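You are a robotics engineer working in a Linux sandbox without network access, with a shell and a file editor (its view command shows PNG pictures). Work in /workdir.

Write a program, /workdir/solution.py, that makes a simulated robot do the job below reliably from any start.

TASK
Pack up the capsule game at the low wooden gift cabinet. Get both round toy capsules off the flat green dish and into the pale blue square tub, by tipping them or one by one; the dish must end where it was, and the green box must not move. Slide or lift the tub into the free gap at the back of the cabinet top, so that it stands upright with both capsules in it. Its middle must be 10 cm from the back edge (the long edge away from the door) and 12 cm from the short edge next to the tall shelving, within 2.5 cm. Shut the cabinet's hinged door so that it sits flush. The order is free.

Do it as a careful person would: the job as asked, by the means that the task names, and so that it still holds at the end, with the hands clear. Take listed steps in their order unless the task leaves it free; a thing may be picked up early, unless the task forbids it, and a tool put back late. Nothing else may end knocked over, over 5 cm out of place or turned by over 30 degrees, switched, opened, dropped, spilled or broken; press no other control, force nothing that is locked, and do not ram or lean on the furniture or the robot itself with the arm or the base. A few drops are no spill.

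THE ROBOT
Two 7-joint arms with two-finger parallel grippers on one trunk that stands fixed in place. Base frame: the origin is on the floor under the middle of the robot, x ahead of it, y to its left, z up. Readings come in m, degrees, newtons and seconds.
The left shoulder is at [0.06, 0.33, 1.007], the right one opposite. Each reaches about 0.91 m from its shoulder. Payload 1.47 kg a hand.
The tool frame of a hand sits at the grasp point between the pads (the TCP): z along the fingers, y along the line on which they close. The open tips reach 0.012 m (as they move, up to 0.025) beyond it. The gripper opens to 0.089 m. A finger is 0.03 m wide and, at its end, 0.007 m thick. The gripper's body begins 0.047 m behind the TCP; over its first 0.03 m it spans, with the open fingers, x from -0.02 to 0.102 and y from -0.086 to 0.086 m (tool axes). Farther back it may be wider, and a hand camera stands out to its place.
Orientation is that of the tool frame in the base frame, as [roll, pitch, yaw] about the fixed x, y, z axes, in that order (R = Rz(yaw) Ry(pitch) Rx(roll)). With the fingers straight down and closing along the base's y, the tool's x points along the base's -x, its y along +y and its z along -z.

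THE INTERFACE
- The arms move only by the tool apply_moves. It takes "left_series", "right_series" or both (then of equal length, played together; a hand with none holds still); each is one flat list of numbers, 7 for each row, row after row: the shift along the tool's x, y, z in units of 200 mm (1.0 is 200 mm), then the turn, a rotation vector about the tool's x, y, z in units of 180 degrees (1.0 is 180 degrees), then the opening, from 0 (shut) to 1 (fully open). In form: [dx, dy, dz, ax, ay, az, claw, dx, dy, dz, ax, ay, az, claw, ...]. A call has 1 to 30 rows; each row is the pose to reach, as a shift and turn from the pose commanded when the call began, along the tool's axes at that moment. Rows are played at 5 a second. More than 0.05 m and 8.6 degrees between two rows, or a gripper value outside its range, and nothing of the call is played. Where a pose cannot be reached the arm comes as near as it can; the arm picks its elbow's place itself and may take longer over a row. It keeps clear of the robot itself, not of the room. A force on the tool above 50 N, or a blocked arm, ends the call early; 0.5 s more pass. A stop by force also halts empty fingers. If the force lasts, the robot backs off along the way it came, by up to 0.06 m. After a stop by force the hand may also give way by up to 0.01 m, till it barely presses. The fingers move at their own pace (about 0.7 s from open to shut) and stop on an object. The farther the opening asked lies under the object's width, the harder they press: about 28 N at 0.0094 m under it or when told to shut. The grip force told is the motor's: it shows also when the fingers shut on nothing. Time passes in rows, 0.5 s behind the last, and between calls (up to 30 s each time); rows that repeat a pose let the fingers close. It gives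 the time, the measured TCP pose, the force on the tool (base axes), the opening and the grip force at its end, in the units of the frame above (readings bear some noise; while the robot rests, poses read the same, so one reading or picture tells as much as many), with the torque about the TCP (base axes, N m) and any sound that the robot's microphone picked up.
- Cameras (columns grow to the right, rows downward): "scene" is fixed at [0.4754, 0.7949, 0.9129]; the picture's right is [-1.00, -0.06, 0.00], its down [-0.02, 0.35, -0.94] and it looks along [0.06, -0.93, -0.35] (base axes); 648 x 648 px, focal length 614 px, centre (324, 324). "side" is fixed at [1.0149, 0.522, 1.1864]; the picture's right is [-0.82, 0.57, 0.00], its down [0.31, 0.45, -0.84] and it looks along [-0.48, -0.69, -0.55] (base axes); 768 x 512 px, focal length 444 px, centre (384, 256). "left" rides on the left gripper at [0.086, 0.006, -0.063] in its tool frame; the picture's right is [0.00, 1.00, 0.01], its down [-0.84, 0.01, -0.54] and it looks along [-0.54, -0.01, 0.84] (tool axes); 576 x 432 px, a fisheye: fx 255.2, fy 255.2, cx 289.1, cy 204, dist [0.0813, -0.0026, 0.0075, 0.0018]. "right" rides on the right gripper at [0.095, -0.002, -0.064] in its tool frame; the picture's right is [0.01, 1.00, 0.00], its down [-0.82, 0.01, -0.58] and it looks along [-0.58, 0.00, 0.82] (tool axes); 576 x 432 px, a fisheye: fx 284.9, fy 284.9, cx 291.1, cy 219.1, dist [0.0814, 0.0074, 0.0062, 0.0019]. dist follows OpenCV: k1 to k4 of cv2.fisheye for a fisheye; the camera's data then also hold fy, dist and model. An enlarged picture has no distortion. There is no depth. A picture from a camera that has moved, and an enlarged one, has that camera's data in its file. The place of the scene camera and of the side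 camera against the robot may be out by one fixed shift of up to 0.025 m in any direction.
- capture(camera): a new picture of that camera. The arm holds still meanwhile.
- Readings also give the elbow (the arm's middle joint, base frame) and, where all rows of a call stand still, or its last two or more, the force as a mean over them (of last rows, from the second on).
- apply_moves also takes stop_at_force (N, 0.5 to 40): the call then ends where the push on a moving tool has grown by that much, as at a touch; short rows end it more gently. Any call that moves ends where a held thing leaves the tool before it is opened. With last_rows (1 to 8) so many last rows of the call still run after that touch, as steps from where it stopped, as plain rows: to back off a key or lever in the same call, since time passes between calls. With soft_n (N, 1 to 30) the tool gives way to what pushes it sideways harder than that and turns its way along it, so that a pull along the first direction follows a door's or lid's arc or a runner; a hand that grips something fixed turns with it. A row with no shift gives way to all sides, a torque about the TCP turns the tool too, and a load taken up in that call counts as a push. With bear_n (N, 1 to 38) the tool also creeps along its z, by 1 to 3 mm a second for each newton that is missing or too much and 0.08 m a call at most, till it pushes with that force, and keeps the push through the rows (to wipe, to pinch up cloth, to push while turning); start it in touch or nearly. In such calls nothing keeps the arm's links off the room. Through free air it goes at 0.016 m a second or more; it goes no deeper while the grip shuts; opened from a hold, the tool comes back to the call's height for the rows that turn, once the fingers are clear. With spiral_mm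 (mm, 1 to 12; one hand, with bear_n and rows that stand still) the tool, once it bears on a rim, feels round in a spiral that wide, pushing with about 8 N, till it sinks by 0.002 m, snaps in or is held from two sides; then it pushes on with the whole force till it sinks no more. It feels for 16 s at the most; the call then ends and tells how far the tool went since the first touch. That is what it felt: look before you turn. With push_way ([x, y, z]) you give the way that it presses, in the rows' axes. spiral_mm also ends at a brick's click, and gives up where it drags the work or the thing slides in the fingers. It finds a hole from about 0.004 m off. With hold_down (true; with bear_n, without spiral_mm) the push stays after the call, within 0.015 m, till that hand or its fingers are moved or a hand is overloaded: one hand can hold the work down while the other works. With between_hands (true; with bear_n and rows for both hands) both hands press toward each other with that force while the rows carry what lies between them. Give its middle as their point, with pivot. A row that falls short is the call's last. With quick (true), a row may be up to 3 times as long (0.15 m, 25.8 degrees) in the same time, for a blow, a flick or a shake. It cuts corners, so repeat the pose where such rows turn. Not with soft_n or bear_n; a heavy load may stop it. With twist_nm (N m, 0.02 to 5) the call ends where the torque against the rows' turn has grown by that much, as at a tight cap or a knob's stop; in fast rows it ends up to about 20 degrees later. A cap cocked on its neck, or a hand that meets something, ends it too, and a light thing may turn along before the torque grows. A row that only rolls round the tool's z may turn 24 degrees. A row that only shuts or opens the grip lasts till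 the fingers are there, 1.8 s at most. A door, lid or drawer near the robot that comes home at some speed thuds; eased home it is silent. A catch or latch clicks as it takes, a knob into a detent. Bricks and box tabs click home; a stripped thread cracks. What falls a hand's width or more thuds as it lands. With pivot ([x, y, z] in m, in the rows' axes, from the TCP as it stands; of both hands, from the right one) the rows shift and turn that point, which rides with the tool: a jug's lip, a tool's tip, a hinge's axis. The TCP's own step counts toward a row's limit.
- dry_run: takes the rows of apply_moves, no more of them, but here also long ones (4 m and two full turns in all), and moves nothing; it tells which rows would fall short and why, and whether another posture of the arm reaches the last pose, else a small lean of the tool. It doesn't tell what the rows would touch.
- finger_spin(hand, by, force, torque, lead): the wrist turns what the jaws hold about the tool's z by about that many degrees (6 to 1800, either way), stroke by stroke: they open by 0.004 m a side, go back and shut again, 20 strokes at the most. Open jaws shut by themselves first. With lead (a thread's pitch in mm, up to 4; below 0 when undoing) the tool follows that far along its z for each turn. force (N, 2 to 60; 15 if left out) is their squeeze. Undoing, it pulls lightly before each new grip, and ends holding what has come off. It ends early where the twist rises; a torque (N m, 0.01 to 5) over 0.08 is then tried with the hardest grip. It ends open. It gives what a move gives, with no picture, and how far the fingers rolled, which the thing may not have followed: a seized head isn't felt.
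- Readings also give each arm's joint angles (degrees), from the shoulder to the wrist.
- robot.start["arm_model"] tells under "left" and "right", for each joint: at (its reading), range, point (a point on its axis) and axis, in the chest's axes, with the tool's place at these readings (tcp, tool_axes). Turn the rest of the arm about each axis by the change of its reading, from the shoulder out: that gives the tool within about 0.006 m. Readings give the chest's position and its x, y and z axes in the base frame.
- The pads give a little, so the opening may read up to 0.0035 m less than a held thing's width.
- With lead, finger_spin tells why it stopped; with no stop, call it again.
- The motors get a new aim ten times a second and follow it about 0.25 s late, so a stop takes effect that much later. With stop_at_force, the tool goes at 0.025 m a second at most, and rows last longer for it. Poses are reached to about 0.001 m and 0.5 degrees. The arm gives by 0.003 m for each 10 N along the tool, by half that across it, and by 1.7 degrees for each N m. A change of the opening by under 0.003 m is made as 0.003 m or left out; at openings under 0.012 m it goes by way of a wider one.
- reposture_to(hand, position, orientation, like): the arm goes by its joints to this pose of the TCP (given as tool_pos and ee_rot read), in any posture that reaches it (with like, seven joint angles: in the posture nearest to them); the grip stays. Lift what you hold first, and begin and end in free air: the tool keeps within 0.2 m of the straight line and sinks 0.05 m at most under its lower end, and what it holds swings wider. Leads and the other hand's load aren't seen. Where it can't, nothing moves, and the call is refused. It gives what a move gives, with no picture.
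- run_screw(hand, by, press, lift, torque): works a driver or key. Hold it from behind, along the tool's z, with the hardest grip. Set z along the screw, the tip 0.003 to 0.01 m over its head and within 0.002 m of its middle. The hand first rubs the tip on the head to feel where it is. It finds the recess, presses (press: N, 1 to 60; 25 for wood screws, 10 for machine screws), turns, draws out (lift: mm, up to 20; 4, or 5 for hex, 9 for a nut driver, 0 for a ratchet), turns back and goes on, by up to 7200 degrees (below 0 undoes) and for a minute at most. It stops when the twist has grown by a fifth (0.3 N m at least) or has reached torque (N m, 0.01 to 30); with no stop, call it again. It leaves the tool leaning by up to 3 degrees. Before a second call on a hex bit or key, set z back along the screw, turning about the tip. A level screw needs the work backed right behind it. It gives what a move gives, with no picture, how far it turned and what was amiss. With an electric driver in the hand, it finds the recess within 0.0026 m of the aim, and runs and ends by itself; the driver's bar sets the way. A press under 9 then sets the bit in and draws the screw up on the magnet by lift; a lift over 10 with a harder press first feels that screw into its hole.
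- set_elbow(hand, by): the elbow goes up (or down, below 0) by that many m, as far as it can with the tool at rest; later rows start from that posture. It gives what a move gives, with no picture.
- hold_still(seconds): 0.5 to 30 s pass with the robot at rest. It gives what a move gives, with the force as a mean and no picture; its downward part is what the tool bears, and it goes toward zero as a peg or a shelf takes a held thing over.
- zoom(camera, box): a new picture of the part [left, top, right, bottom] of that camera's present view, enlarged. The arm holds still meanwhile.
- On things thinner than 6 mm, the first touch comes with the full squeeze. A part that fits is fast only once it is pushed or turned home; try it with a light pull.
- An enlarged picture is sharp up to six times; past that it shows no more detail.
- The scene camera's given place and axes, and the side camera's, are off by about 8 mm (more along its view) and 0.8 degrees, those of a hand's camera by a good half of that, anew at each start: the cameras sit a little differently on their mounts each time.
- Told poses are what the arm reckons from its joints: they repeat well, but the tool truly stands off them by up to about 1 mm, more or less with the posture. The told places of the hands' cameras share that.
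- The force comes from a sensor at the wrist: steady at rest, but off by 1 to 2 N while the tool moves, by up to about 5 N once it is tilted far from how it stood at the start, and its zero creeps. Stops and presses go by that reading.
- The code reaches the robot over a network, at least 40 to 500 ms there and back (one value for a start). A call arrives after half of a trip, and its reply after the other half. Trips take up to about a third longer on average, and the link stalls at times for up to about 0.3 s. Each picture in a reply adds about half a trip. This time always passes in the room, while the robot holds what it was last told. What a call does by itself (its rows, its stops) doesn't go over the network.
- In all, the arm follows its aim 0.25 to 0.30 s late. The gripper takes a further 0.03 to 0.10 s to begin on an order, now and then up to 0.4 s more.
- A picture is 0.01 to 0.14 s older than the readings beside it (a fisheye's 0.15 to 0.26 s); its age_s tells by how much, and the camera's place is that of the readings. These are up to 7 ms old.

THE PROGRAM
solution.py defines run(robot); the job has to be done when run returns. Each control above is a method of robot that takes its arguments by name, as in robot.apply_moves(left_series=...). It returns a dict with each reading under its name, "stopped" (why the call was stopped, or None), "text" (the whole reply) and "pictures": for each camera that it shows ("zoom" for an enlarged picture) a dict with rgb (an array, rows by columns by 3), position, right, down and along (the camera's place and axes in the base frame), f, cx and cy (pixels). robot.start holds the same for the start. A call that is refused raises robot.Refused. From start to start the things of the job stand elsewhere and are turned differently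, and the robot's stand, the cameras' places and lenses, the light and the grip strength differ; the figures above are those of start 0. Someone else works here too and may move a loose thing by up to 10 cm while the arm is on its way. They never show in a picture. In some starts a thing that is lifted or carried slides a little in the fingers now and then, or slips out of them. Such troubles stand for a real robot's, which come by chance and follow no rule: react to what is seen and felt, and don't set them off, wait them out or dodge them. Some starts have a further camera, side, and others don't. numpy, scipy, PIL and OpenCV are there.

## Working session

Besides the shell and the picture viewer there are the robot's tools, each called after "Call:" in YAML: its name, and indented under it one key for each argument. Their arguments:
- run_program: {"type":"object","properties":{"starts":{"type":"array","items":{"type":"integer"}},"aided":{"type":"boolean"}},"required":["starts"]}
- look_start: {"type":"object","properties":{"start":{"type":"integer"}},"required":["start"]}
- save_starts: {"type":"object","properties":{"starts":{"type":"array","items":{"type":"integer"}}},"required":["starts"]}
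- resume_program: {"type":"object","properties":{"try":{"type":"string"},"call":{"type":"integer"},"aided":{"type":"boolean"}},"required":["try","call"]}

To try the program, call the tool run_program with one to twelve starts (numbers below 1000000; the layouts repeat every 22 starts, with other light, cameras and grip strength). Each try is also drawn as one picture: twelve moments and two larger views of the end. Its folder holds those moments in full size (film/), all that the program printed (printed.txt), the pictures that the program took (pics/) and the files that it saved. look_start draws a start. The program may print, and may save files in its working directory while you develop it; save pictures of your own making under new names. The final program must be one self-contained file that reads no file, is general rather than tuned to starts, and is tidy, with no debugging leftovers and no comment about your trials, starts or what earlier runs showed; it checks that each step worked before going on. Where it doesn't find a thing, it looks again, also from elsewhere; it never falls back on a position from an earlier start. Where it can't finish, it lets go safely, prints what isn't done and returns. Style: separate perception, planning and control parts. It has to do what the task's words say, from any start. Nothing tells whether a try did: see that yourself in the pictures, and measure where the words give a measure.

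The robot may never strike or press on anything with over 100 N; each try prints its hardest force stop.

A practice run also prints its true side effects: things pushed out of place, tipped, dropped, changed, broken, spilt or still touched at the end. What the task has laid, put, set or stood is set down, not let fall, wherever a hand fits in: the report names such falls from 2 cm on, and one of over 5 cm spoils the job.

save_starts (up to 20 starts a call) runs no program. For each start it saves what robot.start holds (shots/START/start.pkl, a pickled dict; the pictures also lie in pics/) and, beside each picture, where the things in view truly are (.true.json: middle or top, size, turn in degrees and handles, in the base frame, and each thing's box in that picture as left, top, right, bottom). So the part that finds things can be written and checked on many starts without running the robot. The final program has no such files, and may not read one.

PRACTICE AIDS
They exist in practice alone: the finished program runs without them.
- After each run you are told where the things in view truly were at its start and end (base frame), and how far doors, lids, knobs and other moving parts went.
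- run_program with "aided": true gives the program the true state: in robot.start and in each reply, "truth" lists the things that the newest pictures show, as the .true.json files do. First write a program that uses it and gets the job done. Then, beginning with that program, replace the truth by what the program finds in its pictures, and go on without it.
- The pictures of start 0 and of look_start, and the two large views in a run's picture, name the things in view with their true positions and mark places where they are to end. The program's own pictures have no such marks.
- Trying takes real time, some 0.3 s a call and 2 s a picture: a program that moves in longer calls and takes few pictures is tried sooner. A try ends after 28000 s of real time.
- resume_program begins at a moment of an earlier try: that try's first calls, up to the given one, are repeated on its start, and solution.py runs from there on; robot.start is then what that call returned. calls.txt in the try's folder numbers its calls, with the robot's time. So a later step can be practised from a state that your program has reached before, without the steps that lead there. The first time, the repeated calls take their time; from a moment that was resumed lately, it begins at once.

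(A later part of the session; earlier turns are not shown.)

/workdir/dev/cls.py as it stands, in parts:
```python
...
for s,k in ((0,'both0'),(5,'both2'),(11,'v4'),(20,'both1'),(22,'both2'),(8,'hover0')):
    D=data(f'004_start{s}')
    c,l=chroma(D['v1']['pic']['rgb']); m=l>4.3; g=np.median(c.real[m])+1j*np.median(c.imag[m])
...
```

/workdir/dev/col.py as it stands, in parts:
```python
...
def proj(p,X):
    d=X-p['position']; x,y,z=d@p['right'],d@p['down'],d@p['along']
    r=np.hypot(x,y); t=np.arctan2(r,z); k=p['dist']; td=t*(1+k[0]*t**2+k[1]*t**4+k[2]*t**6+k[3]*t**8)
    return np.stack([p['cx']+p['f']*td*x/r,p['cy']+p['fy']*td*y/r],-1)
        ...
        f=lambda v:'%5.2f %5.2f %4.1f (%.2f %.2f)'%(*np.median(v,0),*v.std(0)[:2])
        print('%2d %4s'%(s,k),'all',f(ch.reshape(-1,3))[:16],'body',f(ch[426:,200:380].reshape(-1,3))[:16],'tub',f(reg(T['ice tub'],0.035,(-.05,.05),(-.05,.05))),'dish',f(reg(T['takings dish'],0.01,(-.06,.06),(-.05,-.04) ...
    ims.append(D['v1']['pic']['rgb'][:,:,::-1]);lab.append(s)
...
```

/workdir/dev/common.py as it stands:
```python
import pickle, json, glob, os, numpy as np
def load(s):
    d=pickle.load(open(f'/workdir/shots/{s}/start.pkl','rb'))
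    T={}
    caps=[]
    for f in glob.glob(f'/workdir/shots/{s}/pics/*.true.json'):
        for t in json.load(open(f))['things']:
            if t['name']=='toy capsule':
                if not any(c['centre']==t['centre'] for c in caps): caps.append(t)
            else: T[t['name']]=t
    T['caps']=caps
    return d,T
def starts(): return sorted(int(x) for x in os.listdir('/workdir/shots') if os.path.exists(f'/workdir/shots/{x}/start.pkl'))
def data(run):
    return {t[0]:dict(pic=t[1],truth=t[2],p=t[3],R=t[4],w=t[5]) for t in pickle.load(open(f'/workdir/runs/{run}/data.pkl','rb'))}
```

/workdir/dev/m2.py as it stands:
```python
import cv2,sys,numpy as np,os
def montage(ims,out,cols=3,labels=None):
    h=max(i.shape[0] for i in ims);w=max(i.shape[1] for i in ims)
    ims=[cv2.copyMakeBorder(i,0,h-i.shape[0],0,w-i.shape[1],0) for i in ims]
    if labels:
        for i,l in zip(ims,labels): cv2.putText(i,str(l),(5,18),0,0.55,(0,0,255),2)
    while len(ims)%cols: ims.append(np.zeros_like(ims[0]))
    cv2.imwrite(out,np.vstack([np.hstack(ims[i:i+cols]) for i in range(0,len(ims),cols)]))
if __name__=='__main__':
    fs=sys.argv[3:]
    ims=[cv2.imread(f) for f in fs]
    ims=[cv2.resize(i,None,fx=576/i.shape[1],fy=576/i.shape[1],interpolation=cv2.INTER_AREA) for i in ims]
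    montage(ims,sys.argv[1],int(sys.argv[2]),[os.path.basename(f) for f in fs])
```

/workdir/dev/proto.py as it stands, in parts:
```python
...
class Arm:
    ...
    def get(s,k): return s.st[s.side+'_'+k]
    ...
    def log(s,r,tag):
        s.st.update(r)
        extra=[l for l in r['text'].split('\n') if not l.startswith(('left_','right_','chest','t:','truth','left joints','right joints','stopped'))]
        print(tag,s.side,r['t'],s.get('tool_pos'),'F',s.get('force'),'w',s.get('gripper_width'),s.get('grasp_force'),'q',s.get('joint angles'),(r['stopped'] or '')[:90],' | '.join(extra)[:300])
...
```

View /workdir/dev/a.png

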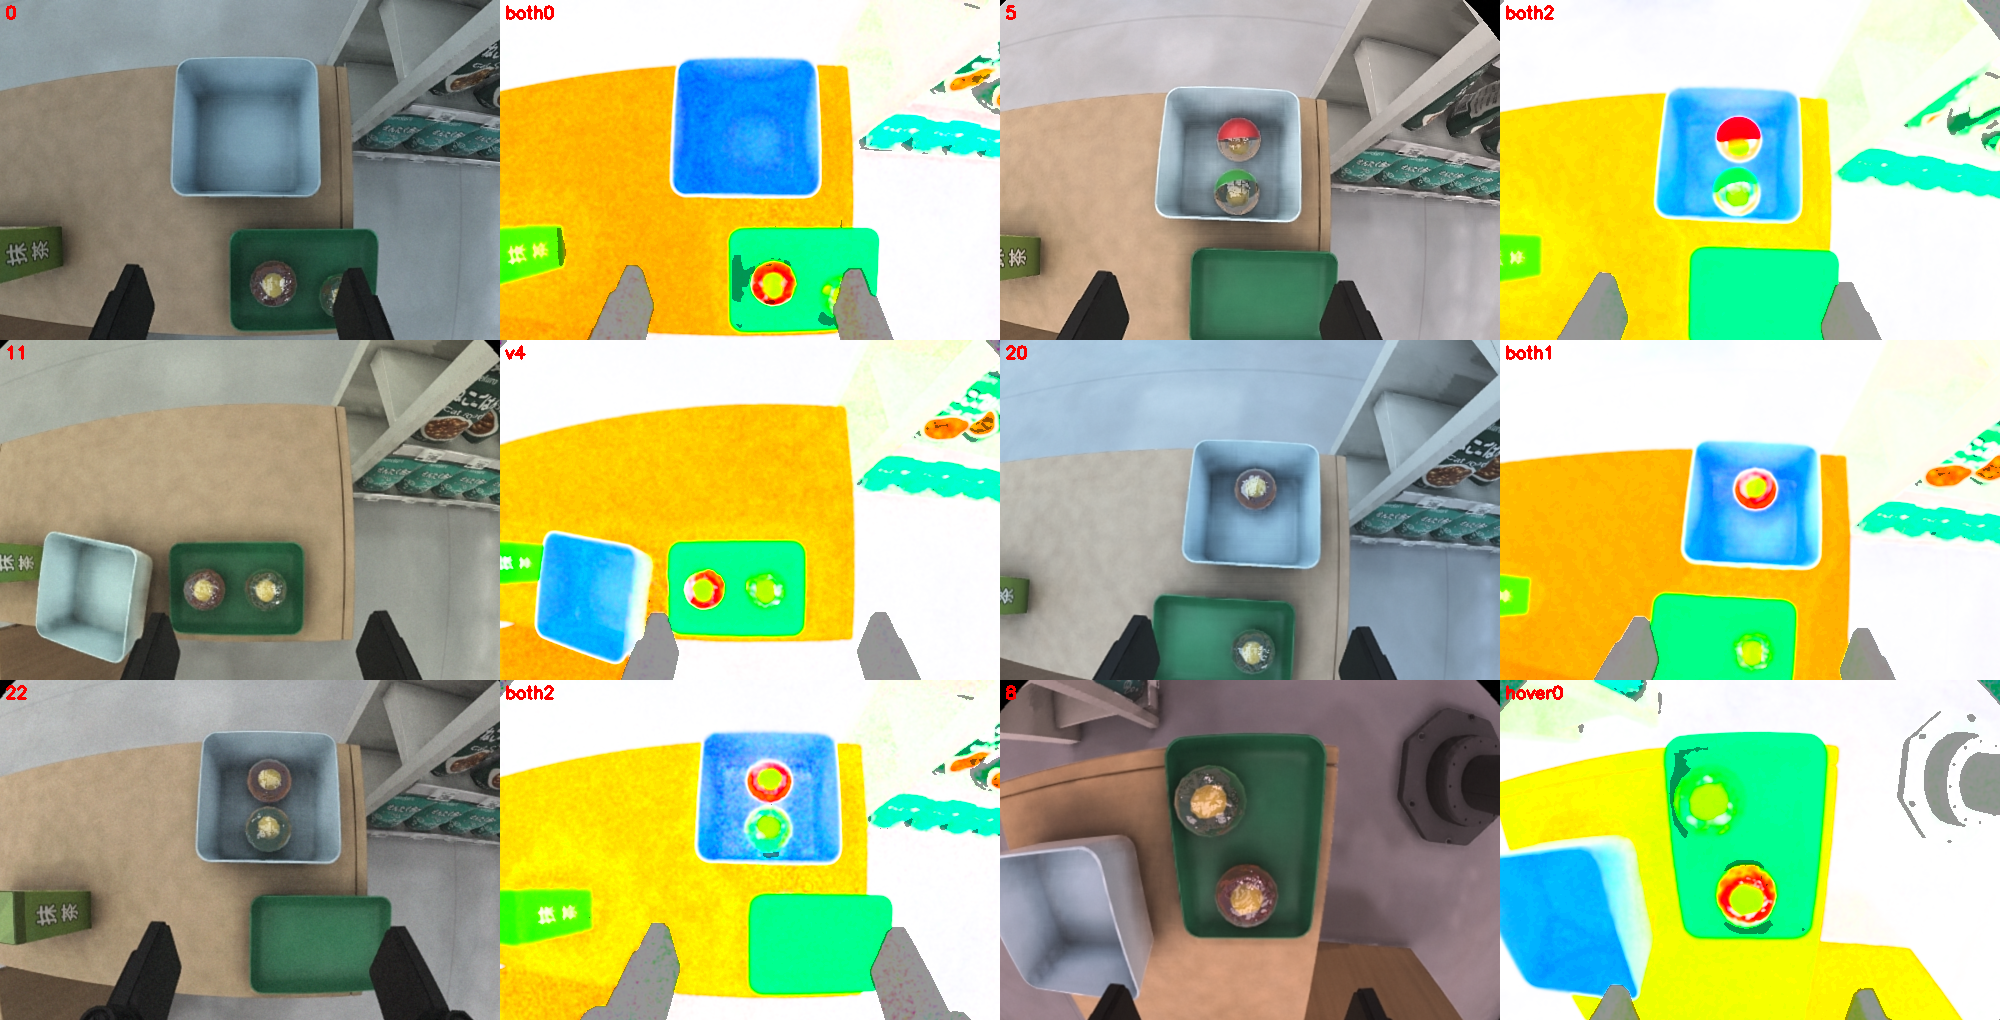

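```bash
cd /workdir/dev; cat > p1_perception.py <<'E'
"""Pack up the capsule game at the gift cabinet.

The right hand's camera surveys the cabinet top. The right hand slides the tub to its place and
sets the capsules into it one by one. Then the two hands, in turn, push the door shut.

Parts: geometry, perception (pictures to things), planning (things to hand poses), control (poses
to robot calls) and the job itself. Units: metres, radians and newtons, in the base frame.
"""
from dataclasses import dataclass, field, replace
from itertools import product

import cv2
import numpy as np
from scipy.optimize import least_squares
from scipy.spatial import cKDTree
from scipy.spatial.transform import Rotation

DEG = np.pi / 180
UP = np.array([0.0, 0.0, 1.0])

# What the task asks for.
CAPSULE_COUNT = 2
GOAL_FROM_BACK = 0.10
GOAL_FROM_END = 0.12
GOAL_TOLERANCE = 0.025


class Trouble(Exception):
    """A step cannot go on as planned."""


# =================================================================================================
# Geometry
# =================================================================================================

def direction(angle):
    return np.array([np.cos(angle), np.sin(angle)])


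def bearing(vector):
    return np.arctan2(vector[1], vector[0])


def wrap(angle, period=2 * np.pi):
    return (angle + period / 2) % period - period / 2


def at_height(xy, z):
    return np.array([xy[0], xy[1], z])


def length(vectors):
    return np.linalg.norm(vectors, axis=-1)


def turn(rotation_vector):
    return Rotation.from_rotvec(rotation_vector).as_matrix()


@dataclass
class Slab:
    """An upright thing, told by its upper outline: a rectangle with rounded corners at height z."""
    xy: np.ndarray
    yaw: float
    size: np.ndarray
    z: float
    corner: float = 0.0

    @property
    def axes(self):
        return np.array([direction(self.yaw), direction(self.yaw + np.pi / 2)])

    def local(self, points):
        return (np.asarray(points)[..., :2] - self.xy) @ self.axes.T

    def world(self, local):
        return self.xy + np.asarray(local) @ self.axes

    def distance(self, points):
        """Level distance of points from the outline, negative inside it."""
        over = np.abs(self.local(points)) - self.size / 2 + self.corner
        return length(np.maximum(over, 0)) + np.minimum(over.max(axis=-1), 0) - self.corner

    def outline(self):
        """Points round the outline."""
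        ways = direction(np.arange(0, 360, 9) * DEG).T
        square = ways / np.abs(ways).max(axis=1, keepdims=True) * self.size / 2
        points = self.world(square)
        return points - self.distance(points)[:, None] * (ways @ self.axes)


@dataclass
class Capsule:
    centre: np.ndarray
    radius: float


@dataclass
class Door:
    """The door of the cabinet with this top, hinged at the left as seen from the front."""
    top: Slab
    angle: float

    THICKNESS = 0.018

    def along(self, angle):
        return direction(self.top.yaw - angle)

    def outward(self, angle):
        return direction(self.top.yaw - angle - np.pi / 2)

    @property
    def hinge(self):
        return self.top.world(-self.top.size / 2 - [0, self.THICKNESS])


@dataclass
class Scene:
    """What is known of the cabinet. The top's axes run to the right and to the back."""
    top: Slab
    tub: Slab
    dish: Slab
    box: Slab
    goal: np.ndarray
    capsules: list = field(default_factory=list)

    @property
    def packed(self):
        return [c for c in self.capsules if self.tub.distance(c.centre) < 0]

    @property
    def loose(self):
        return [c for c in self.capsules if self.tub.distance(c.centre) >= 0]

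    @property
    def tub_error(self):
        return length(self.tub.xy - self.goal)


# =================================================================================================
# Perception
# =================================================================================================

# A colour is log(red / green) + i log(blue / green), taken against the grey of the floor.
# For each class: its angle and half its spread (degrees), then its least and greatest strength.
COLOURS = {
    "wood": (-52, 30, 0.11, 0.9),
    "tub": (155, 28, 0.075, 0.4),
    "dish": (-153, 16, 0.25, 2.0),
    "box": (-105, 22, 0.25, 2.0),
}
CORNER_RADII = {"tub": 0.014, "dish": 0.012, "box": 0.0}
CAPSULE_RADII = (0.0205, 0.0275)
FLOOR_THICKNESS = 0.003


class View:
    """A picture from a hand's fisheye camera, with its colours and its geometry.

    grey is the camera's colour cast; without it, the picture has to show mostly floor.
    mount corrects the camera's told pose: a shift, then a turn, in the camera's own axes.
    """

    def __init__(self, picture, grey=None, mount=(0,) * 6):
        self.told_position = np.asarray(picture["position"], float)
        self.told_axes = np.column_stack([picture[name] for name in ("right", "down", "along")])
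        self.set_mount(mount)
        self.focal = np.array([picture["f"], picture["fy"]])
        self.centre = np.array([picture["cx"], picture["cy"]]) - 0.5
        self.angles = np.linspace(0, 1.8, 900)
        self.radii = self.angles * np.polyval([*picture["dist"][::-1], 1], self.angles ** 2)

        self.logs = np.log(cv2.GaussianBlur(np.float32(picture["rgb"]), (0, 0), 0.9) + 8)
        red, green, blue = np.moveaxis(self.logs, 2, 0)
        colour = red - green + 1j * (blue - green)
        lit = green > np.percentile(green, 70) - 0.75
        if grey is None:
            grey = np.median(colour.real[lit]) + 1j * np.median(colour.imag[lit])
        self.grey = grey
        self.colour = colour - grey
        self.unhidden = lit | (np.abs(self.colour) > 0.2)

    def set_mount(self, mount):
        self.position = self.told_position + self.told_axes @ mount[:3]
        self.axes = self.told_axes @ turn(mount[3:])

    def project(self, points):
        seen = (points - self.position) @ self.axes
        aside = length(seen[..., :2]) + 1e-9
        radius = np.interp(np.arctan2(aside, seen[..., 2]), self.angles, self.radii)
        return self.centre + self.focal * seen[..., :2] * (radius / aside)[..., None]

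    def on_plane(self, pixels, z):
        """Where the rays through these pixels meet the level plane at height z."""
        offset = (pixels - self.centre) / self.focal
        radius = length(offset)[..., None] + 1e-9
        angle = np.interp(radius, self.radii, self.angles)
        rays = np.concatenate([offset / radius * np.sin(angle), np.cos(angle)], -1) @ self.axes.T
        return self.position + rays * (z - self.position[2]) / np.minimum(rays[..., 2:], -0.01)

    def ground(self, z):
        """on_plane for every pixel."""
        rows, columns = np.indices(self.colour.shape)
        return self.on_plane(np.dstack([columns, rows]), z)

    def mask(self, kind):
        angle, spread, least, most = COLOURS[kind]
        strength = np.abs(self.colour)
        fits = np.abs(wrap(np.angle(self.colour) - angle * DEG)) < spread * DEG
        fits &= (strength > least) & (strength < most) & self.unhidden
        return cv2.morphologyEx(np.uint8(fits), cv2.MORPH_OPEN, np.ones((3, 3))) > 0


def sample(mask, pixels):
    """The mask at these pixels; False outside the picture."""
    columns, rows = np.round(pixels).astype(int).T
    inside = (columns >= 0) & (columns < mask.shape[1]) & (rows >= 0) & (rows < mask.shape[0])
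    return inside & mask[rows * inside, columns * inside]


class Edge:
    """The part of a mask's outer border that has `beside` next to it."""

    def __init__(self, view, mask, beside):
        contours, _ = cv2.findContours(np.uint8(mask), cv2.RETR_EXTERNAL, cv2.CHAIN_APPROX_NONE)
        pixels = np.vstack([np.empty((0, 2), int)] + [c[:, 0] for c in contours if len(c) > 60])
        down, right = np.gradient(cv2.GaussianBlur(np.float32(mask), (0, 0), 2.5))
        normals = -np.dstack([right, down])[pixels[:, 1], pixels[:, 0]]
        normals /= length(normals)[:, None] + 1e-9
        keep = sample(beside, pixels + 3 * normals) & sample(beside, pixels + 6 * normals)
        self.view, self.normals = view, normals[keep]
        self.pixels = pixels[keep] + 0.5 * self.normals

    def points(self, z):
        return self.view.on_plane(self.pixels, z)

    def outwards(self, z):
        """The border's level outward normals."""
        tangents = self.normals[:, ::-1] * [-1, 1]
        along = (self.view.on_plane(self.pixels + tangents, z) - self.points(z))[:, :2]
        return along[:, ::-1] * [-1, 1] / (length(along)[:, None] + 1e-12)

    def facing_away(self, z):
        """The cosine between each outward normal and the level way from the camera."""
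        away = (self.points(z) - self.view.position)[:, :2]
        return np.sum(self.outwards(z) * away, axis=1) / (length(away) + 1e-9)


def wood_edge(view):
    """Where wood borders on the grey room."""
    return Edge(view, view.mask("wood"), view.unhidden & (np.abs(view.colour) < 0.11))


def find_blob(view, kind):
    """The largest patch of that colour with wood around it, as a mask, or None."""
    count, labels, stats, _ = cv2.connectedComponentsWithStats(np.uint8(view.mask(kind)))
    wood = view.mask("wood")
    for label in sorted(range(1, count), key=lambda k: -stats[k, cv2.CC_STAT_AREA]):
        if stats[label, cv2.CC_STAT_AREA] < 500:
            break
        blob = labels == label
        around = (cv2.dilate(np.uint8(blob), np.ones((25, 25))) > 0) & ~blob
        if wood[around].mean() > 0.15:
            return blob
    return None


def blob_points(view, blob, z):
    return view.on_plane(np.argwhere(blob)[::7, ::-1], z)[:, :2]


def find_top_height(first, second):
    """The height at which the wood's edges in two views fall on each other."""
    edge, other = wood_edge(first), cKDTree(wood_edge(second).pixels)

    def agreement(z):
        misses = other.query(second.project(edge.points(z)))[0]
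        return np.exp(-(misses / 1.5) ** 2).sum()

    z = max(np.arange(0.25, first.position[2] - 0.25, 0.003), key=agreement)
    return z if agreement(z) > 80 else None


def best_line(points, outwards, normal, least, most):
    """Support and offset of the best straight edge with this normal between two offsets."""
    offsets = points[outwards @ normal > np.cos(20 * DEG)] @ normal
    trials = np.arange(least, most, 0.001)
    counts = np.histogram(offsets, np.append(trials, trials[-1] + 0.001) - 0.0005)[0]
    support = np.convolve(counts, [0.2, 0.5, 0.85, 1, 0.85, 0.5, 0.2], "same")
    return support.max(), trials[support.argmax()]


def find_top(view, z):
    """The cabinet top, from a view taken over it: the best four edges round the camera's foot."""
    edge, foot = wood_edge(view), view.position[:2]
    points, outwards = edge.points(z)[:, :2] - foot, edge.outwards(z)

    def sides(yaw):
        normals = [direction(yaw + k * np.pi / 2) for k in range(4)]
        return np.array([best_line(points, outwards, n, 0.0, 0.8) for n in normals]).T

    yaw = max(np.arange(0, 90, 0.5) * DEG, key=lambda trial: np.sqrt(sides(trial)[0]).sum())
    support, offsets = sides(yaw)
    if support.min() < 12:
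        return None
    top = Slab(foot, yaw, offsets[:2] + offsets[2:], z)
    top.xy = top.world((offsets[:2] - offsets[2:]) / 2)
    while top.size[0] < top.size[1] or top.axes[1] @ top.xy < 0:
        top = replace(top, yaw=wrap(top.yaw + np.pi / 2), size=top.size[::-1])
    return top


def reshaped(slab, change):
    """The slab with changes to x, y and yaw and, if given, to its two sizes and its height."""
    change = np.pad(change, (0, 6 - len(change)))
    return replace(slab, xy=slab.xy + change[:2], yaw=slab.yaw + change[2],
                   size=slab.size + change[3:5], z=slab.z + change[5])


def robust_fit(misses, count, scales):
    """The `count` numbers that make `misses` least, with ever less heed of outliers."""
    values = np.zeros(count)
    for scale in scales:
        values = least_squares(misses, values, loss="cauchy", f_scale=scale, x_scale=0.01,
                               max_nfev=25).x
    return values


def refine_top(views, top, touched):
    """Fit the top and the camera's mount to several views; a touched height is kept."""
    edges = [wood_edge(view) for view in views]
    mount = np.zeros(6)
    mount_weights = np.repeat([0.3, 0.2], 3)
    for reach in (0.015, 0.005):
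        chosen = []
        for edge in edges:
            points = edge.points(top.z)[:, :2]
            off = top.distance(points)
            gain = top.distance(points + 0.001 * edge.outwards(top.z)) - off
            chosen.append(edge.pixels[(np.abs(off) < reach) & (gain > 0.0009)])

        def misses(change):
            trial, parts = reshaped(top, change[6:]), [(mount + change[:6]) * mount_weights] * 4
            for view, pixels in zip(views, chosen):
                view.set_mount(mount + change[:6])
                parts.append(trial.distance(view.on_plane(pixels, trial.z)))
            return np.concatenate(parts)

        change = robust_fit(misses, 11 if touched else 12, [reach / 3])
        top, mount = reshaped(top, change[6:]), mount + change[:6]
        for view in views:
            view.set_mount(mount)
    return top, mount


def find_thing(kind, views, top, known=None):
    """The tub, dish or box as a Slab, or None.

    A known thing is only placed anew; else its size and height are fitted too, which takes several
    views. A border that faces away from the camera is the thing's upper outline. One that faces
    the camera is its foot, which has the same outline only for the box.
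    """
    blobs = [(view, blob) for view in views if (blob := find_blob(view, kind)) is not None]
    if len(blobs) < (1 if known else 2):
        return None
    z = known.z if known else top.z + 0.05
    borders = []
    for view, blob in blobs:
        edge = Edge(view, blob, view.unhidden)
        away = edge.facing_away(z)
        foot = edge.pixels[(away < -0.3) & (kind == "box")]
        borders.append((view, edge.pixels[away > 0.15], foot))

    def points(slab):
        return np.vstack([view.on_plane(pixels, height) for view, upper, foot in borders
                          for pixels, height in ((upper, slab.z), (foot, top.z))])

    rectangles = [cv2.minAreaRect(np.float32(blob_points(*pair, z))) for pair in blobs]
    nearest = np.argmin([length(r[0] - v.position[:2]) for r, (v, _) in zip(rectangles, blobs)])
    xy, size, angle = map(np.array, rectangles[nearest])
    guess = Slab(xy, angle * DEG + (np.pi / 2 if size[0] < size[1] else 0),
                 known.size if known else np.sort(size)[::-1], z, CORNER_RADII[kind])
    if len(points(guess)) < 60:
        return None

    def fit(start):
        def misses(change):
            trial = reshaped(start, change)
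            return trial.distance(points(trial))
        return reshaped(start, robust_fit(misses, 3 if known else 6, [0.01, 0.001]))

    def hits(slab):
        return np.abs(slab.distance(points(slab))) < 0.003

    slab = max(map(fit, [known, guess] if known else [guess]), key=lambda s: hits(s).sum())
    side = np.argmax(np.abs(slab.local(points(slab)[hits(slab)])) - slab.size / 2, axis=1)
    pinned_both_ways = np.bincount(side, minlength=2).min() >= 20
    return slab if pinned_both_ways and hits(slab).mean() > 0.4 else None


def ring_kernel(radius):
    """Weights that pick out edges running round a circle of this radius in pixels."""
    span = np.arange(-int(radius) - 3, int(radius) + 4)
    offsets = span[None, :] + 1j * span[:, None]
    ring = np.exp(-(np.abs(offsets) - radius) ** 2 / 1.5)
    return np.complex64(ring / ring.sum() * np.exp(2j * np.angle(offsets)))


def edge_field(view):
    """Each pixel's edge direction as a doubled angle, of length near 1 on a clear edge."""
    channels = (view.logs[..., 1], 2 * view.colour.real, 2 * view.colour.imag)
    slopes = [right + 1j * down for down, right in map(np.gradient, channels)]
    energy = sum(np.abs(slope) ** 2 for slope in slopes)
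    return np.complex64(sum(slope ** 2 for slope in slopes) / (energy + 0.03 ** 2))


def find_capsules(view, top, least_roundness=0.5):
    """Capsules at the level of the top. The fisheye shows a ball as a circle wherever it lies."""
    least, most = CAPSULE_RADII
    ground = view.ground(top.z + FLOOR_THICKNESS + (least + most) / 2)
    sight = ground - view.position
    pixel_size = (length(sight) + sight @ view.axes[:, 2]) / (2 * view.focal[0])
    searched = (top.distance(ground) < 0.02) & (pixel_size < least / 10)
    if not searched.any():
        return []
    edges = edge_field(view)
    roundness, radii = np.zeros(searched.shape), np.zeros(searched.shape)
    for pixels in np.arange(10, most / pixel_size[searched].min(), 0.5):
        kernel, radius = ring_kernel(pixels), pixels * pixel_size
        score = sum(cv2.filter2D(part(edges), -1, part(kernel)) for part in (np.real, np.imag))
        better = searched & (radius > least) & (radius < most) & (score > roundness)
        roundness[better], radii[better] = score[better], radius[better]
    capsules = []
    while roundness.max() > least_roundness and len(capsules) < CAPSULE_COUNT:
        best = np.unravel_index(roundness.argmax(), roundness.shape)
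        capsules.append(Capsule(ground[best], radii[best]))
        capsules[-1].score = roundness.max()  #DEV
        roundness[length(ground - ground[best]) < 1.6 * radii[best]] = 0
    find_capsules.rest = roundness.max()  #DEV
    return capsules


def find_door(view, top):
    """The door, by the outer edge of its upper side, from a view taken over the top; or None."""
    edge, door, z = wood_edge(view), Door(top, 0.0), top.z - 0.005
    points, outwards = edge.points(z)[:, :2] - door.hinge, edge.outwards(z)
    near = (length(points) < top.size[0]) & (top.distance(points + door.hinge) > door.THICKNESS / 2)

    def support(angle):
        return best_line(points[near], outwards[near], door.outward(angle), -0.015, 0.015)[0]

    door.angle = max(np.arange(-2, 125, 0.2) * DEG, key=support)
    door.support = support(door.angle)  #DEV
    return door if support(door.angle) > 40 else None


def find_goal(views, top):
    """The tub's place. The shelving stands beyond the end where the view is busy, not bare floor."""
    busyness = {-1: [], 1: []}
    for view in views:
        along, back = np.moveaxis(top.local(view.ground(top.z)), 2, 0)
        slope = np.hypot(*np.gradient(view.logs[..., 1]))
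        clear = cv2.erode(np.uint8(view.unhidden), np.ones((9, 9))) > 0
        for end, samples in busyness.items():
            beyond = end * along - top.size[0] / 2
            samples.append(slope[clear & (beyond > 0.15) & (beyond < 0.6) & (np.abs(back) < 0.3)])
    share = {end: np.mean(np.append(np.concatenate(s) > 0.04, 0)) for end, s in busyness.items()}
    find_goal.share = share  #DEV
    end = max(share, key=share.get)
    return top.world((top.size / 2 - [GOAL_FROM_END, GOAL_FROM_BACK]) * [end, 1])
E
cat > t1.py <<'E'
from common import *
import time,sys
from p1_perception import *
np.set_printoptions(precision=1,suppress=True,linewidth=200)
def err(s,t):
    if s is None: return 'NONE'
    c=t.get('centre',t.get('top')); z=t['foot_top_z'][1] if 'foot_top_z' in t else c[2]
    sz=np.array(t['size'][:2])+(0.04 if 'top' in t else 0)
    return np.r_[(s.xy-c[:2])*1e3,wrap(s.yaw-t['yaw']*DEG,np.pi/2)/DEG,(s.size-sz)*1e3,(s.z-z)*1e3]
if __name__=='__main__':
  out={}
  for s in (0,1,2,3,5,8,9,11,15,19,20,22):
    D=data(f'004_start{s}'); t0=time.time()
    T={t['name']:t for k in ('v3','v2','v1') for t in D[k]['truth']}
    V={'v1':View(D['v1']['pic'])}; g=V['v1'].grey
    for k in ('v2','v3','v4','v5'): V[k]=View(D[k]['pic'],g)
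    z=find_top_height(V['v1'],V['v2']); tz=T['gift cabinet top']['top'][2]
    top=find_top(V['v3'],z)
    top1,m=refine_top(list(V.values()),top,False)
    top2,m=refine_top(list(V.values()),replace(top1,z=tz),True)
    print(s,'top',*[err(t,T['gift cabinet top']) for t in (top,top1,top2)],'mount',m*1e3)
    th={k:find_thing(k,list(V.values()),top2) for k in ('tub','dish','box')}
    find_goal(list(V.values()),top2)
    print('    ',*[err(th[k],T[n]) for k,n in (('tub','ice tub'),('dish','takings dish'),('box','matcha wafers box'))],{k:round(float(v),3) for k,v in find_goal.share.items()},'%.1fs'%(time.time()-t0))
    out[s]=(g,m,top2,th)
  pickle.dump(out,open('survey.pkl','wb'))
E
python3 t1.py
```

```text
0 top [  2.3  -5.8   0.5  32.   17.  -33. ] [ -0.6  -1.6   0.5   5.    3.8 -10.4] [-0.6 -0.5  0.6  4.3  3.3  0. ] mount [  7.4   1.5 -16.8  -1.2  -5.1  -5.2]
     [-1.5  0.5  0.5 -0.5 -0.9  2.4] [-1.6 -1.   0.6  0.7 -0.2  1. ] [ 0.2 -0.   0.4 -0.2 -1.8  4.8] {-1: 0.004, 1: 0.154} 1.0s
1 top [-6.1  0.7  0.5  6.   1.  -8. ] [0.3 3.3 0.6 3.7 3.3 2.8] [0.3 3.  0.6 3.5 3.2 0. ] mount [ 0.  -4.9 -7.6 -5.3 -8.6 -2.7]
     [ 1.2  3.1  0.5 -1.5 -1.6  6. ] [ 0.5  2.3  0.4 -0.2 -0.5  2.4] [ 27.2  19.6   1.   60.2  19.4 -72.3] {-1: 0.029, 1: 0.201} 0.9s
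2 top [ -0.5 -12.8   1.   46.   26.  -29. ] [ 2.4 -1.3  0.2  9.4  5.6 -7.5] [ 2.5 -0.3  0.2  9.   5.3  0. ] mount [-1.3 -1.2 -7.1 -2.3 -7.7  6.7]
     [ 2.3 -0.1 -0.7  1.1  0.3  1.9] [ 1.  -0.6  0.1  0.1  0.1  0.6] [ 35.2  17.    0.5  64.4  16.4 -69. ] {-1: 0.053, 1: 0.2} 0.9s
3 top [ 1.5 -4.7 -0.5 14.   7.  -6. ] [-1.  -1.3  0.1  2.8  1.6 -4.2] [-1.1 -0.9  0.1  2.9  1.6  0. ] mount [ 0.   1.2  1.  -3.7  2.4 -7.2]
     [-1.2 -0.9  0.1 -0.1 -0.6  2.1] [-0.9 -1.9  0.   0.1 -0.3  0.8] [  9.    0.6  -0.1  31.3  12.1 -42.2] {-1: 0.062, 1: 0.188} 0.9s
5 top [ 1.  -4.6  0.  24.  13.  -6. ] [  6.4  -4.8  -0.4  19.7   9.3 -51.9] [-5.1 -5.3  0.4 -1.1  1.1  0. ] mount [ -3.5  -8.7  -8.4 -16.5   5.   -5.1]
     [ 1.8 -1.4 -0.4  1.7 -1.2  7.4] [-0.8 -4.4  0.2  4.   2.7  3.2] [ 21.6   6.    0.1  45.9  21.  -51.1] {-1: 0.045, 1: 0.141} 0.9s
8 top [-3.1 -3.4  0.   8.   3.   5. ] [-2.  -2.5  0.2  2.2  1.4 -9. ] [-2.  -1.8  0.2  2.2  1.4  0. ] mount [ 5.2  0.1  6.4 -1.6 -8.5 -1.4]
     [-0.8 -0.7  0.3 -1.9 -1.5 -0.2] [-2.3 -1.4 -0.  -0.5 -2.8 -0. ] [ 7.9  9.   0.  27.5 -2.8  7.1] {-1: 0.07, 1: 0.218} 0.9s
9 top [ 3.9  1.6  0.5 15.   8.  -3. ] [-0.7  0.2  0.1  3.1  1.7 -5.4] [-0.7  0.8  0.   3.4  2.   0. ] mount [ 6.2  4.3  3.6  8.3 -2.   3.8]
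     [-0.3  0.9  0.1 -0.8 -0.9  1.5] [-2.2  1.2 -0.  -0.3 -0.4  0.4] [ 37.1  24.9   0.3  53.8  12.7 -69.7] {-1: 0.04, 1: 0.165} 0.9s
11 top [ 0.7  3.8  0.  -9.  -5.  -1. ] [-0.4  3.6 -0.3  0.1 -0.1 24.4] [-0.4  2.8 -0.3 -0.3 -0.1  0. ] mount [-3.7  0.3 -5.1 -3.2  5.2  0.9]
     [-0.   2.8 -0.3 -0.5 -1.7  1.1] [-0.2  2.7 -0.4  0.4 -0.1 -1.9] [ 23.6  17.5   0.1  50.4  14.7 -66. ] {-1: 0.066, 1: 0.181} 0.9s
15 top [-2.5  5.1  1.  16.   8.   0. ] [ 0.1  0.6  0.5 -0.5 -0.4  1.7] [ 0.1  0.4  0.5 -0.5 -0.4  0. ] mount [ 3.7 -3.6 13.6  8.9 -0.7  5.6]
     [ 1.   0.9  0.4 -1.8 -1.4  0.1] [ 1.1 -1.2  0.5 -0.3 -0.5  0.1] [ -9.3 -10.5   0.4  27.3   0.3   3. ] {-1: 0.067, 1: 0.187} 1.0s
19 top [  0.5 -16.8   1.   46.   23.  -37. ] [  0.7   4.    0.7   5.5   3.4 -13.8] [0.6 2.3 0.7 5.7 3.2 0. ] mount [ -3.1  10.4 -11.7   7.8  -7.3  -1.1]
     [-0.9  2.8  0.7  0.5 -0.8  2.1] [ 0.6  1.4  0.7 -1.3 -1.7  4.2] [ 2.7  2.9  0.3  2.6 -2.7 -0.2] {-1: 0.042, 1: 0.234} 1.0s
20 top [  2.6 -13.    0.5  21.   13.  -23. ] [ 0.2 -1.8 -0.4 -0.6 -0.8 -9.7] [ 0.3 -0.8 -0.4 -0.5 -0.7  0. ] mount [ -2.2   0.1 -11.1  -7.2  -3.8  10.7]
     [ 0.8 -0.6 -0.3 -1.8 -3.  -0.8] [-0.1 -0.1 -0.3 -1.6 -1.8 -1.9] [ 27.2  11.7  -0.2  49.6  16.9 -66.1] {-1: 0.053, 1: 0.188} 0.9s
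22 top [ 109.7   82.5    0.5 -276.     2.    -3. ] [ 110.    87.4    0.5 -279.5   -0.4    2.8] [ 110.    87.5    0.5 -279.6   -0.5    0. ] mount [-1.8  1.7  0.9 -1.5 -4.9  1. ]
     [-0.4  0.3  0.5 -0.9 -1.   0.6] [-0.1 -1.   0.4 -0.6 -1.1 -0.5] [ 10.7  -2.5   0.3  36.1  15.2 -51.2] {-1: 0.044, 1: 0.006} 0.8s
```

```bash
cd /workdir/dev; cat > vis.py <<'E'
from common import *
from p1_perception import *
from m2 import montage
def draw(v,rgb):
    im=rgb[:,:,::-1].copy()
    m=np.zeros_like(im); m[~v.unhidden]=(60,60,60)
    for k,c in (('wood',(0,140,255)),('tub',(255,100,0)),('dish',(0,160,0)),('box',(0,255,200))): m[v.mask(k)]=c
    for p in wood_edge(v).pixels.round().astype(int): cv2.circle(m,tuple(map(int,p)),1,(255,255,255),-1)
    return [im,m]
if __name__=='__main__':
    ims=[]
    for s,k in ((22,'v3'),(1,'v3'),(5,'v5')):
        D=data(f'004_start{s}'); g=View(D['v1']['pic']).grey
        ims+=draw(View(D[k]['pic'],g),D[k]['pic']['rgb'])
    montage(ims[::2]+ims[1::2],'a.png',3)
E
python3 vis.py
```

```text
(no output)
```

View /workdir/dev/a.png

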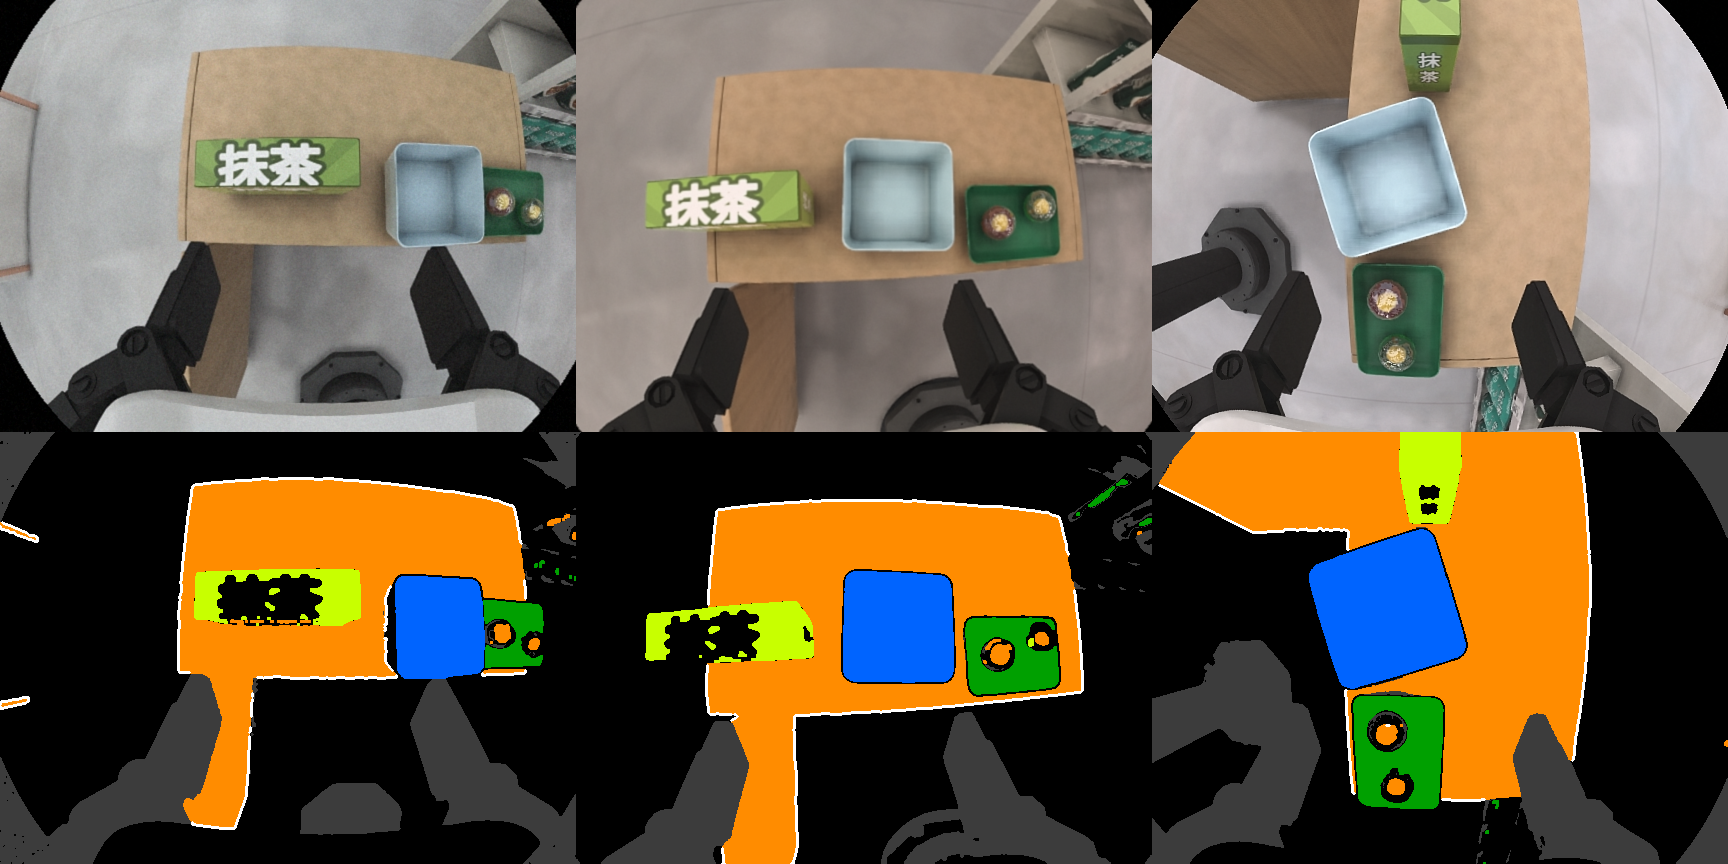

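```bash
cd /workdir/dev; python3 - <<'E'
s=open('p1_perception.py').read()
old=s[s.index('def find_top(view, z):'):s.index('    yaw = max(np.arange(0, 90, 0.5)')]
new='''def find_top(view, z):
    """The cabinet top, from a view taken over it: the best four edges round what stands on it."""
    edge, foot = wood_edge(view), view.position[:2]
    points, outwards = edge.points(z)[:, :2] - foot, edge.outwards(z)
    spots = [find_spot(view, kind, z + 0.02) for kind in ("tub", "dish")]
    within = np.array([foot] + [spot for spot in spots if spot is not None]) - foot

    def sides(yaw):
        normals = [direction(yaw + k * np.pi / 2) for k in range(4)]
        starts = [(within @ normal).max() for normal in normals]
        return np.array([best_line(points, outwards, normal, start, start + 0.7)
                         for normal, start in zip(normals, starts)]).T

'''
s=s.replace(old,new)
s=s.replace('''def find_top_height(''','''def find_spot(view, kind, z):
    """Roughly where that thing is if it lies at height z, or None."""
    blob = find_blob(view, kind)
    return None if blob is None else blob_points(view, blob, z).mean(axis=0)


def find_top_height(''')
old=s[s.index('    rectangles = [cv2.minAreaRect'):s.index('    def fit(start):')]
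new='''    def guess(height):
        """The rectangle round the blob in the view that shows it smallest, hence least from aside."""
        rectangles = [cv2.minAreaRect(np.float32(blob_points(*pair, height))) for pair in whole]
        xy, size, angle = map(np.array, min(rectangles, key=lambda r: r[1][0] * r[1][1]))
        return Slab(xy, angle * DEG + (np.pi / 2 if size[0] < size[1] else 0),
                    known.size if known else np.sort(size)[::-1], height, CORNER_RADII[kind])

'''
new='''    def guess(height):
        xy, size, angle = cv2.minAreaRect(np.float32(blob_points(*overhead, height)))
        return Slab(np.array(xy), angle * DEG + (np.pi / 2 if size[0] < size[1] else 0),
                    known.size if known else np.sort(size)[::-1], height, CORNER_RADII[kind])

'''
s=s.replace(old,new)
s=s.replace('''    slab = max(map(fit, [known, guess] if known else [guess]), key=lambda s: hits(s).sum())
''','''    starts = [known, guess(z)] if known else [guess(top.z + rise) for rise in (0.02, 0.07, 0.12)]
    slab = max(map(fit, starts), key=lambda fitted: hits(fitted).sum())
''')
s=s.replace('''        borders.append((view, edge.pixels[away > 0.15], foot))
''','''        borders.append((view, edge.pixels[away > 0.15], foot))
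    if sum(len(upper) for _, upper, _ in borders) < 60:
        return None
    overhead = min(blobs, key=lambda b: length(blob_points(*b, z).mean(axis=0) - b[0].position[:2]))
''')
s=s.replace('''        edge = Edge(view, blob, view.unhidden)
''','''        edge = Edge(view, blob, view.unhidden & ~hull_of(blob))
''')
s=s.replace('''def blob_points(''','''def hull_of(mask):
    canvas = np.uint8(mask)
    return cv2.fillConvexPoly(canvas, cv2.convexHull(cv2.findNonZero(canvas)), 1) > 0


def blob_points(''')
s=s.replace('''    count, labels, stats, _ = cv2.connectedComponentsWithStats(np.uint8(view.mask(kind)))
    wood = view.mask("wood")
    for label in sorted(range(1, count), key=lambda k: -stats[k, cv2.CC_STAT_AREA]):
        if stats[label, cv2.CC_STAT_AREA] < 500:
            break
        blob = labels == label
        around = (cv2.dilate(np.uint8(blob), np.ones((25, 25))) > 0) & ~blob
        if wood[around].mean() > 0.15:
            return blob
    return None
''','''    count, labels, stats, _ = cv2.connectedComponentsWithStats(np.uint8(view.mask(kind)))
    wood, patches = view.mask("wood"), []
    for label in range(1, count):
        if stats[label, cv2.CC_STAT_AREA] > 100:
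            patch = labels == label
            around = (cv2.dilate(np.uint8(patch), np.ones((25, 25))) > 0) & ~patch
            if kind == "box" or wood[around].mean() > 0.15:
                patches.append(patch)
    blob = max(patches, key=np.sum, default=None)
    if blob is None or blob.sum() < 500:
        return None
    if kind == "box":  # Its lettering cuts the green into pieces.
        nearby = cv2.dilate(np.uint8(blob), np.ones((121, 121))) > 0
        blob = np.any([patch for patch in patches if nearby[patch].any()], axis=0)
    return blob
''')
open('p1_perception.py','w').write(s)
E
python3 t1.py | grep -v top | cut -c60-; cat > t2.py <<'E'
from t1 import *
S=pickle.load(open('survey.pkl','rb'))
for s,(g,m,top,th) in S.items():
    D=data(f'004_start{s}'); o=[]; t0=time.time()
    for k in ('v4','hover0','both1','hover1','both2'):
        v=View(D[k]['pic'],g,m); cs=find_capsules(v,top,0.2)
        tr=np.array([t['centre'] for t in D[k]['truth'] if t['name']=='toy capsule'])
        o.append(k+' '+' '.join('%.2f/%.0f/%.1f'%(c.score,length(tr[:,:2]-c.centre[:2]).min()*1e3,c.radius*1e3) for c in cs)+' r%.2f'%find_capsules.rest)
    print(s,' | '.join(o),'%.1fs'%((time.time()-t0)/5)); o=[]
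    for k in ('v3','door0','door1','end'):
        v=View(D[k]['pic'],g,m); d=find_door(v,top); tr=[t['now'] for t in D[k]['truth'] if 'now' in t]
        o.append('%s %s %s'%(k,tr,d and '%.1f s%.0f'%(d.angle/DEG,d.support)))
    print('      ',' | '.join(o))
E
python3 t2.py
```

```text
0.1  0.9] [-0.2  0.   0.4 -1.6 -2.6  7.1] {-1: 0.004, 1: 0.154} 1.3s
0.5  2.4] [-1.9  2.6  1.  -3.8 -0.5  7.2] {-1: 0.029, 1: 0.201} 1.3s
0.1  0.6] [ 7.4  2.5  0.5  5.1 -0.7 -1.9] {-1: 0.053, 1: 0.2} 1.3s
0.3  0.9] [-1.1 -0.4 -0.1 -1.6 -1.5  4.7] {-1: 0.062, 1: 0.188} 1.2s
2.   3.1] [ 8.2 -2.2 -0.8  9.7  1.3  4. ] {-1: 0.048, 1: 0.148} 1.3s
2.6 -0.1] [-1.4 -1.9  0.1 -0.2 -0.2  0.2] {-1: 0.07, 1: 0.218} 1.2s
0.4  0.4] [-0.7  1.   0.4 -2.8 -0.9  5.5] {-1: 0.04, 1: 0.165} 1.3s
0.1 -1.9] [ -5.   -0.1   0.4 -11.1  -3.6  15.2] {-1: 0.066, 1: 0.181} 1.3s
0.5  0.1] [-1.1  1.   0.5 -3.4 -0.2  5.1] {-1: 0.067, 1: 0.187} 1.3s
1.6  4.1] [ 2.5  3.   0.3  2.5 -2.1 -0.1] {-1: 0.042, 1: 0.234} 1.5s
1.7 -2. ] [ 1.7 -0.3  0.1 -2.2 -1.3 -0.4] {-1: 0.053, 1: 0.188} 1.2s
1.  -1.1] [ 1.1 -0.1  0.3  0.2 -0.5  1.9] {-1: 0.037, 1: 0.111} 1.1s
0 v4 0.96/1/24.0 0.72/3/24.0 r0.45 | hover0 0.93/0/24.7 0.83/3/24.5 r0.58 | both1 0.91/2/24.7 0.52/274/25.5 r0.44 | hover1 0.80/1/24.4 0.74/7/24.1 r0.65 | both2 0.90/2/24.7 0.90/2/24.3 r0.50 0.9s
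       v3 [93.9] None | door0 [93.9] 93.8 s180 | door1 [68.0] 68.4 s132 | end [-0.0] -0.0 s302
1 v4 0.98/2/24.6 0.89/2/23.9 r0.51 | hover0 0.96/2/24.7 0.89/3/24.8 r0.61 | both1 0.92/3/24.1 0.90/2/24.1 r0.54 | hover1 0.90/3/24.5 0.87/1/23.6 r0.58 | both2 0.86/3/24.7 0.86/1/24.5 r0.50 1.0s
       v3 [92.5] None | door0 [92.5] 92.8 s209 | door1 [50.5] 50.8 s174 | end [-0.0] -0.0 s287
2 v4 0.95/1/24.9 0.78/1/23.9 r0.47 | hover0 0.94/2/24.9 0.83/3/24.5 r0.61 | both1 0.84/2/24.4 0.76/4/20.9 r0.57 | hover1 0.78/3/23.7 0.62/149/27.1 r0.55 | both2 0.75/4/20.9 0.69/8/24.6 r0.57 1.1s
       v3 [100.0] None | door0 [100.0] 100.0 s181 | door1 [36.4] 36.4 s221 | end [-0.0] -0.0 s301
3 v4 0.97/2/24.6 0.88/4/24.6 r0.51 | hover0 0.93/1/24.7 0.84/1/24.8 r0.56 | both1 0.87/1/24.5 0.65/1/22.0 r0.54 | hover1 0.81/2/24.7 0.65/14/20.7 r0.56 | both2 0.88/3/24.5 0.86/4/24.5 r0.53 1.0s
       v3 [95.0] None | door0 [95.0] 95.2 s192 | door1 [33.9] 34.4 s221 | end [-0.0] 0.4 s291
5 v4 0.95/3/24.9 0.82/6/24.2 r0.49 | hover0 0.94/4/25.2 0.80/8/24.8 r0.56 | both1 0.92/6/25.2 0.86/6/24.6 r0.56 | hover1 0.75/4/25.2 0.72/4/23.8 r0.57 | both2 0.93/8/25.3 0.88/5/25.5 r0.56 0.8s
       v3 [93.5] None | door0 [93.5] 93.4 s167 | door1 [31.5] 31.8 s183 | end [-0.0] 0.2 s275
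8 v4 0.97/1/24.0 0.89/2/24.4 r0.54 | hover0 0.95/1/24.5 0.82/1/24.5 r0.57 | both1 0.91/3/24.2 0.90/2/24.0 r0.54 | hover1 0.86/1/23.5 0.72/2/23.4 r0.60 | both2 0.91/2/24.1 0.89/3/23.5 r0.56 0.9s
       v3 [97.0] None | door0 [97.0] 97.2 s173 | door1 [33.4] 33.6 s241 | end [-0.0] 0.2 s286
9 v4 0.95/3/24.0 0.73/4/21.9 r0.52 | hover0 0.93/2/24.8 0.74/2/24.6 r0.56 | both1 0.93/2/24.3 0.77/4/23.4 r0.56 | hover1 0.91/0/24.0 0.70/4/23.5 r0.56 | both2 0.84/4/24.1 0.81/5/22.9 r0.57 1.0s
       v3 [89.2] 88.8 s42 | door0 [89.2] 89.0 s163 | door1 [45.8] 45.6 s193 | end [-0.0] 0.2 s295
11 v4 0.95/4/24.3 0.84/3/24.0 r0.48 | hover0 0.94/3/24.6 0.82/3/24.4 r0.43 | both1 0.87/5/24.4 0.76/4/22.1 r0.51 | hover1 0.74/4/23.3 0.40/173/25.2 r0.39 | both2 0.79/5/24.1 0.68/6/23.3 r0.50 0.9s
       v3 [100.0] None | door0 [100.0] 100.0 s174 | door1 [29.8] 30.0 s191 | end [-0.0] -0.0 s280
15 v4 0.97/2/24.2 0.91/1/24.4 r0.48 | hover0 0.94/2/24.3 0.87/3/23.9 r0.56 | both1 0.91/2/24.6 0.64/4/20.5 r0.54 | hover1 0.82/2/24.2 0.72/6/21.4 r0.59 | both2 0.86/3/24.1 0.84/1/23.8 r0.53 0.9s
       v3 [89.7] None | door0 [89.7] 89.6 s197 | door1 [43.4] 43.6 s199 | end [-0.0] 0.2 s289
19 v4 0.96/2/24.3 0.88/2/24.3 r0.54 | hover0 0.95/2/24.8 0.90/2/24.8 r0.59 | both1 0.91/4/24.8 0.52/289/24.7 r0.49 | hover1 0.87/4/24.5 0.78/12/24.1 r0.60 | both2 0.89/4/24.3 0.85/4/24.6 r0.54 0.9s
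       v3 [88.5] None | door0 [88.5] 88.4 s174 | door1 [51.2] 51.0 s165 | end [-0.0] 0.2 s294
20 v4 0.96/0/24.3 0.85/1/23.1 r0.45 | hover0 0.90/2/23.4 0.82/2/24.2 r0.60 | both1 0.91/2/24.1 0.88/2/23.5 r0.56 | hover1 0.86/2/24.6 0.77/1/23.8 r0.59 | both2 0.91/3/24.1 0.91/2/24.1 r0.57 0.8s
       v3 [97.7] None | door0 [97.7] 97.6 s173 | door1 [43.3] 43.2 s174 | end [-0.0] 0.2 s278
22 v4 0.94/2/24.1 0.81/2/23.6 r0.47 | hover0 0.93/1/24.2 0.77/1/24.3 r0.56 | both1 0.85/2/24.1 0.60/2/22.9 r0.55 | hover1 0.74/1/24.2 0.72/1/23.9 r0.53 | both2 0.86/0/24.1 0.80/1/24.4 r0.52 0.8s
       v3 [93.9] None | door0 [93.9] 93.6 s189 | door1 [68.4] 68.6 s132 | end [-0.0] -0.0 s274
```

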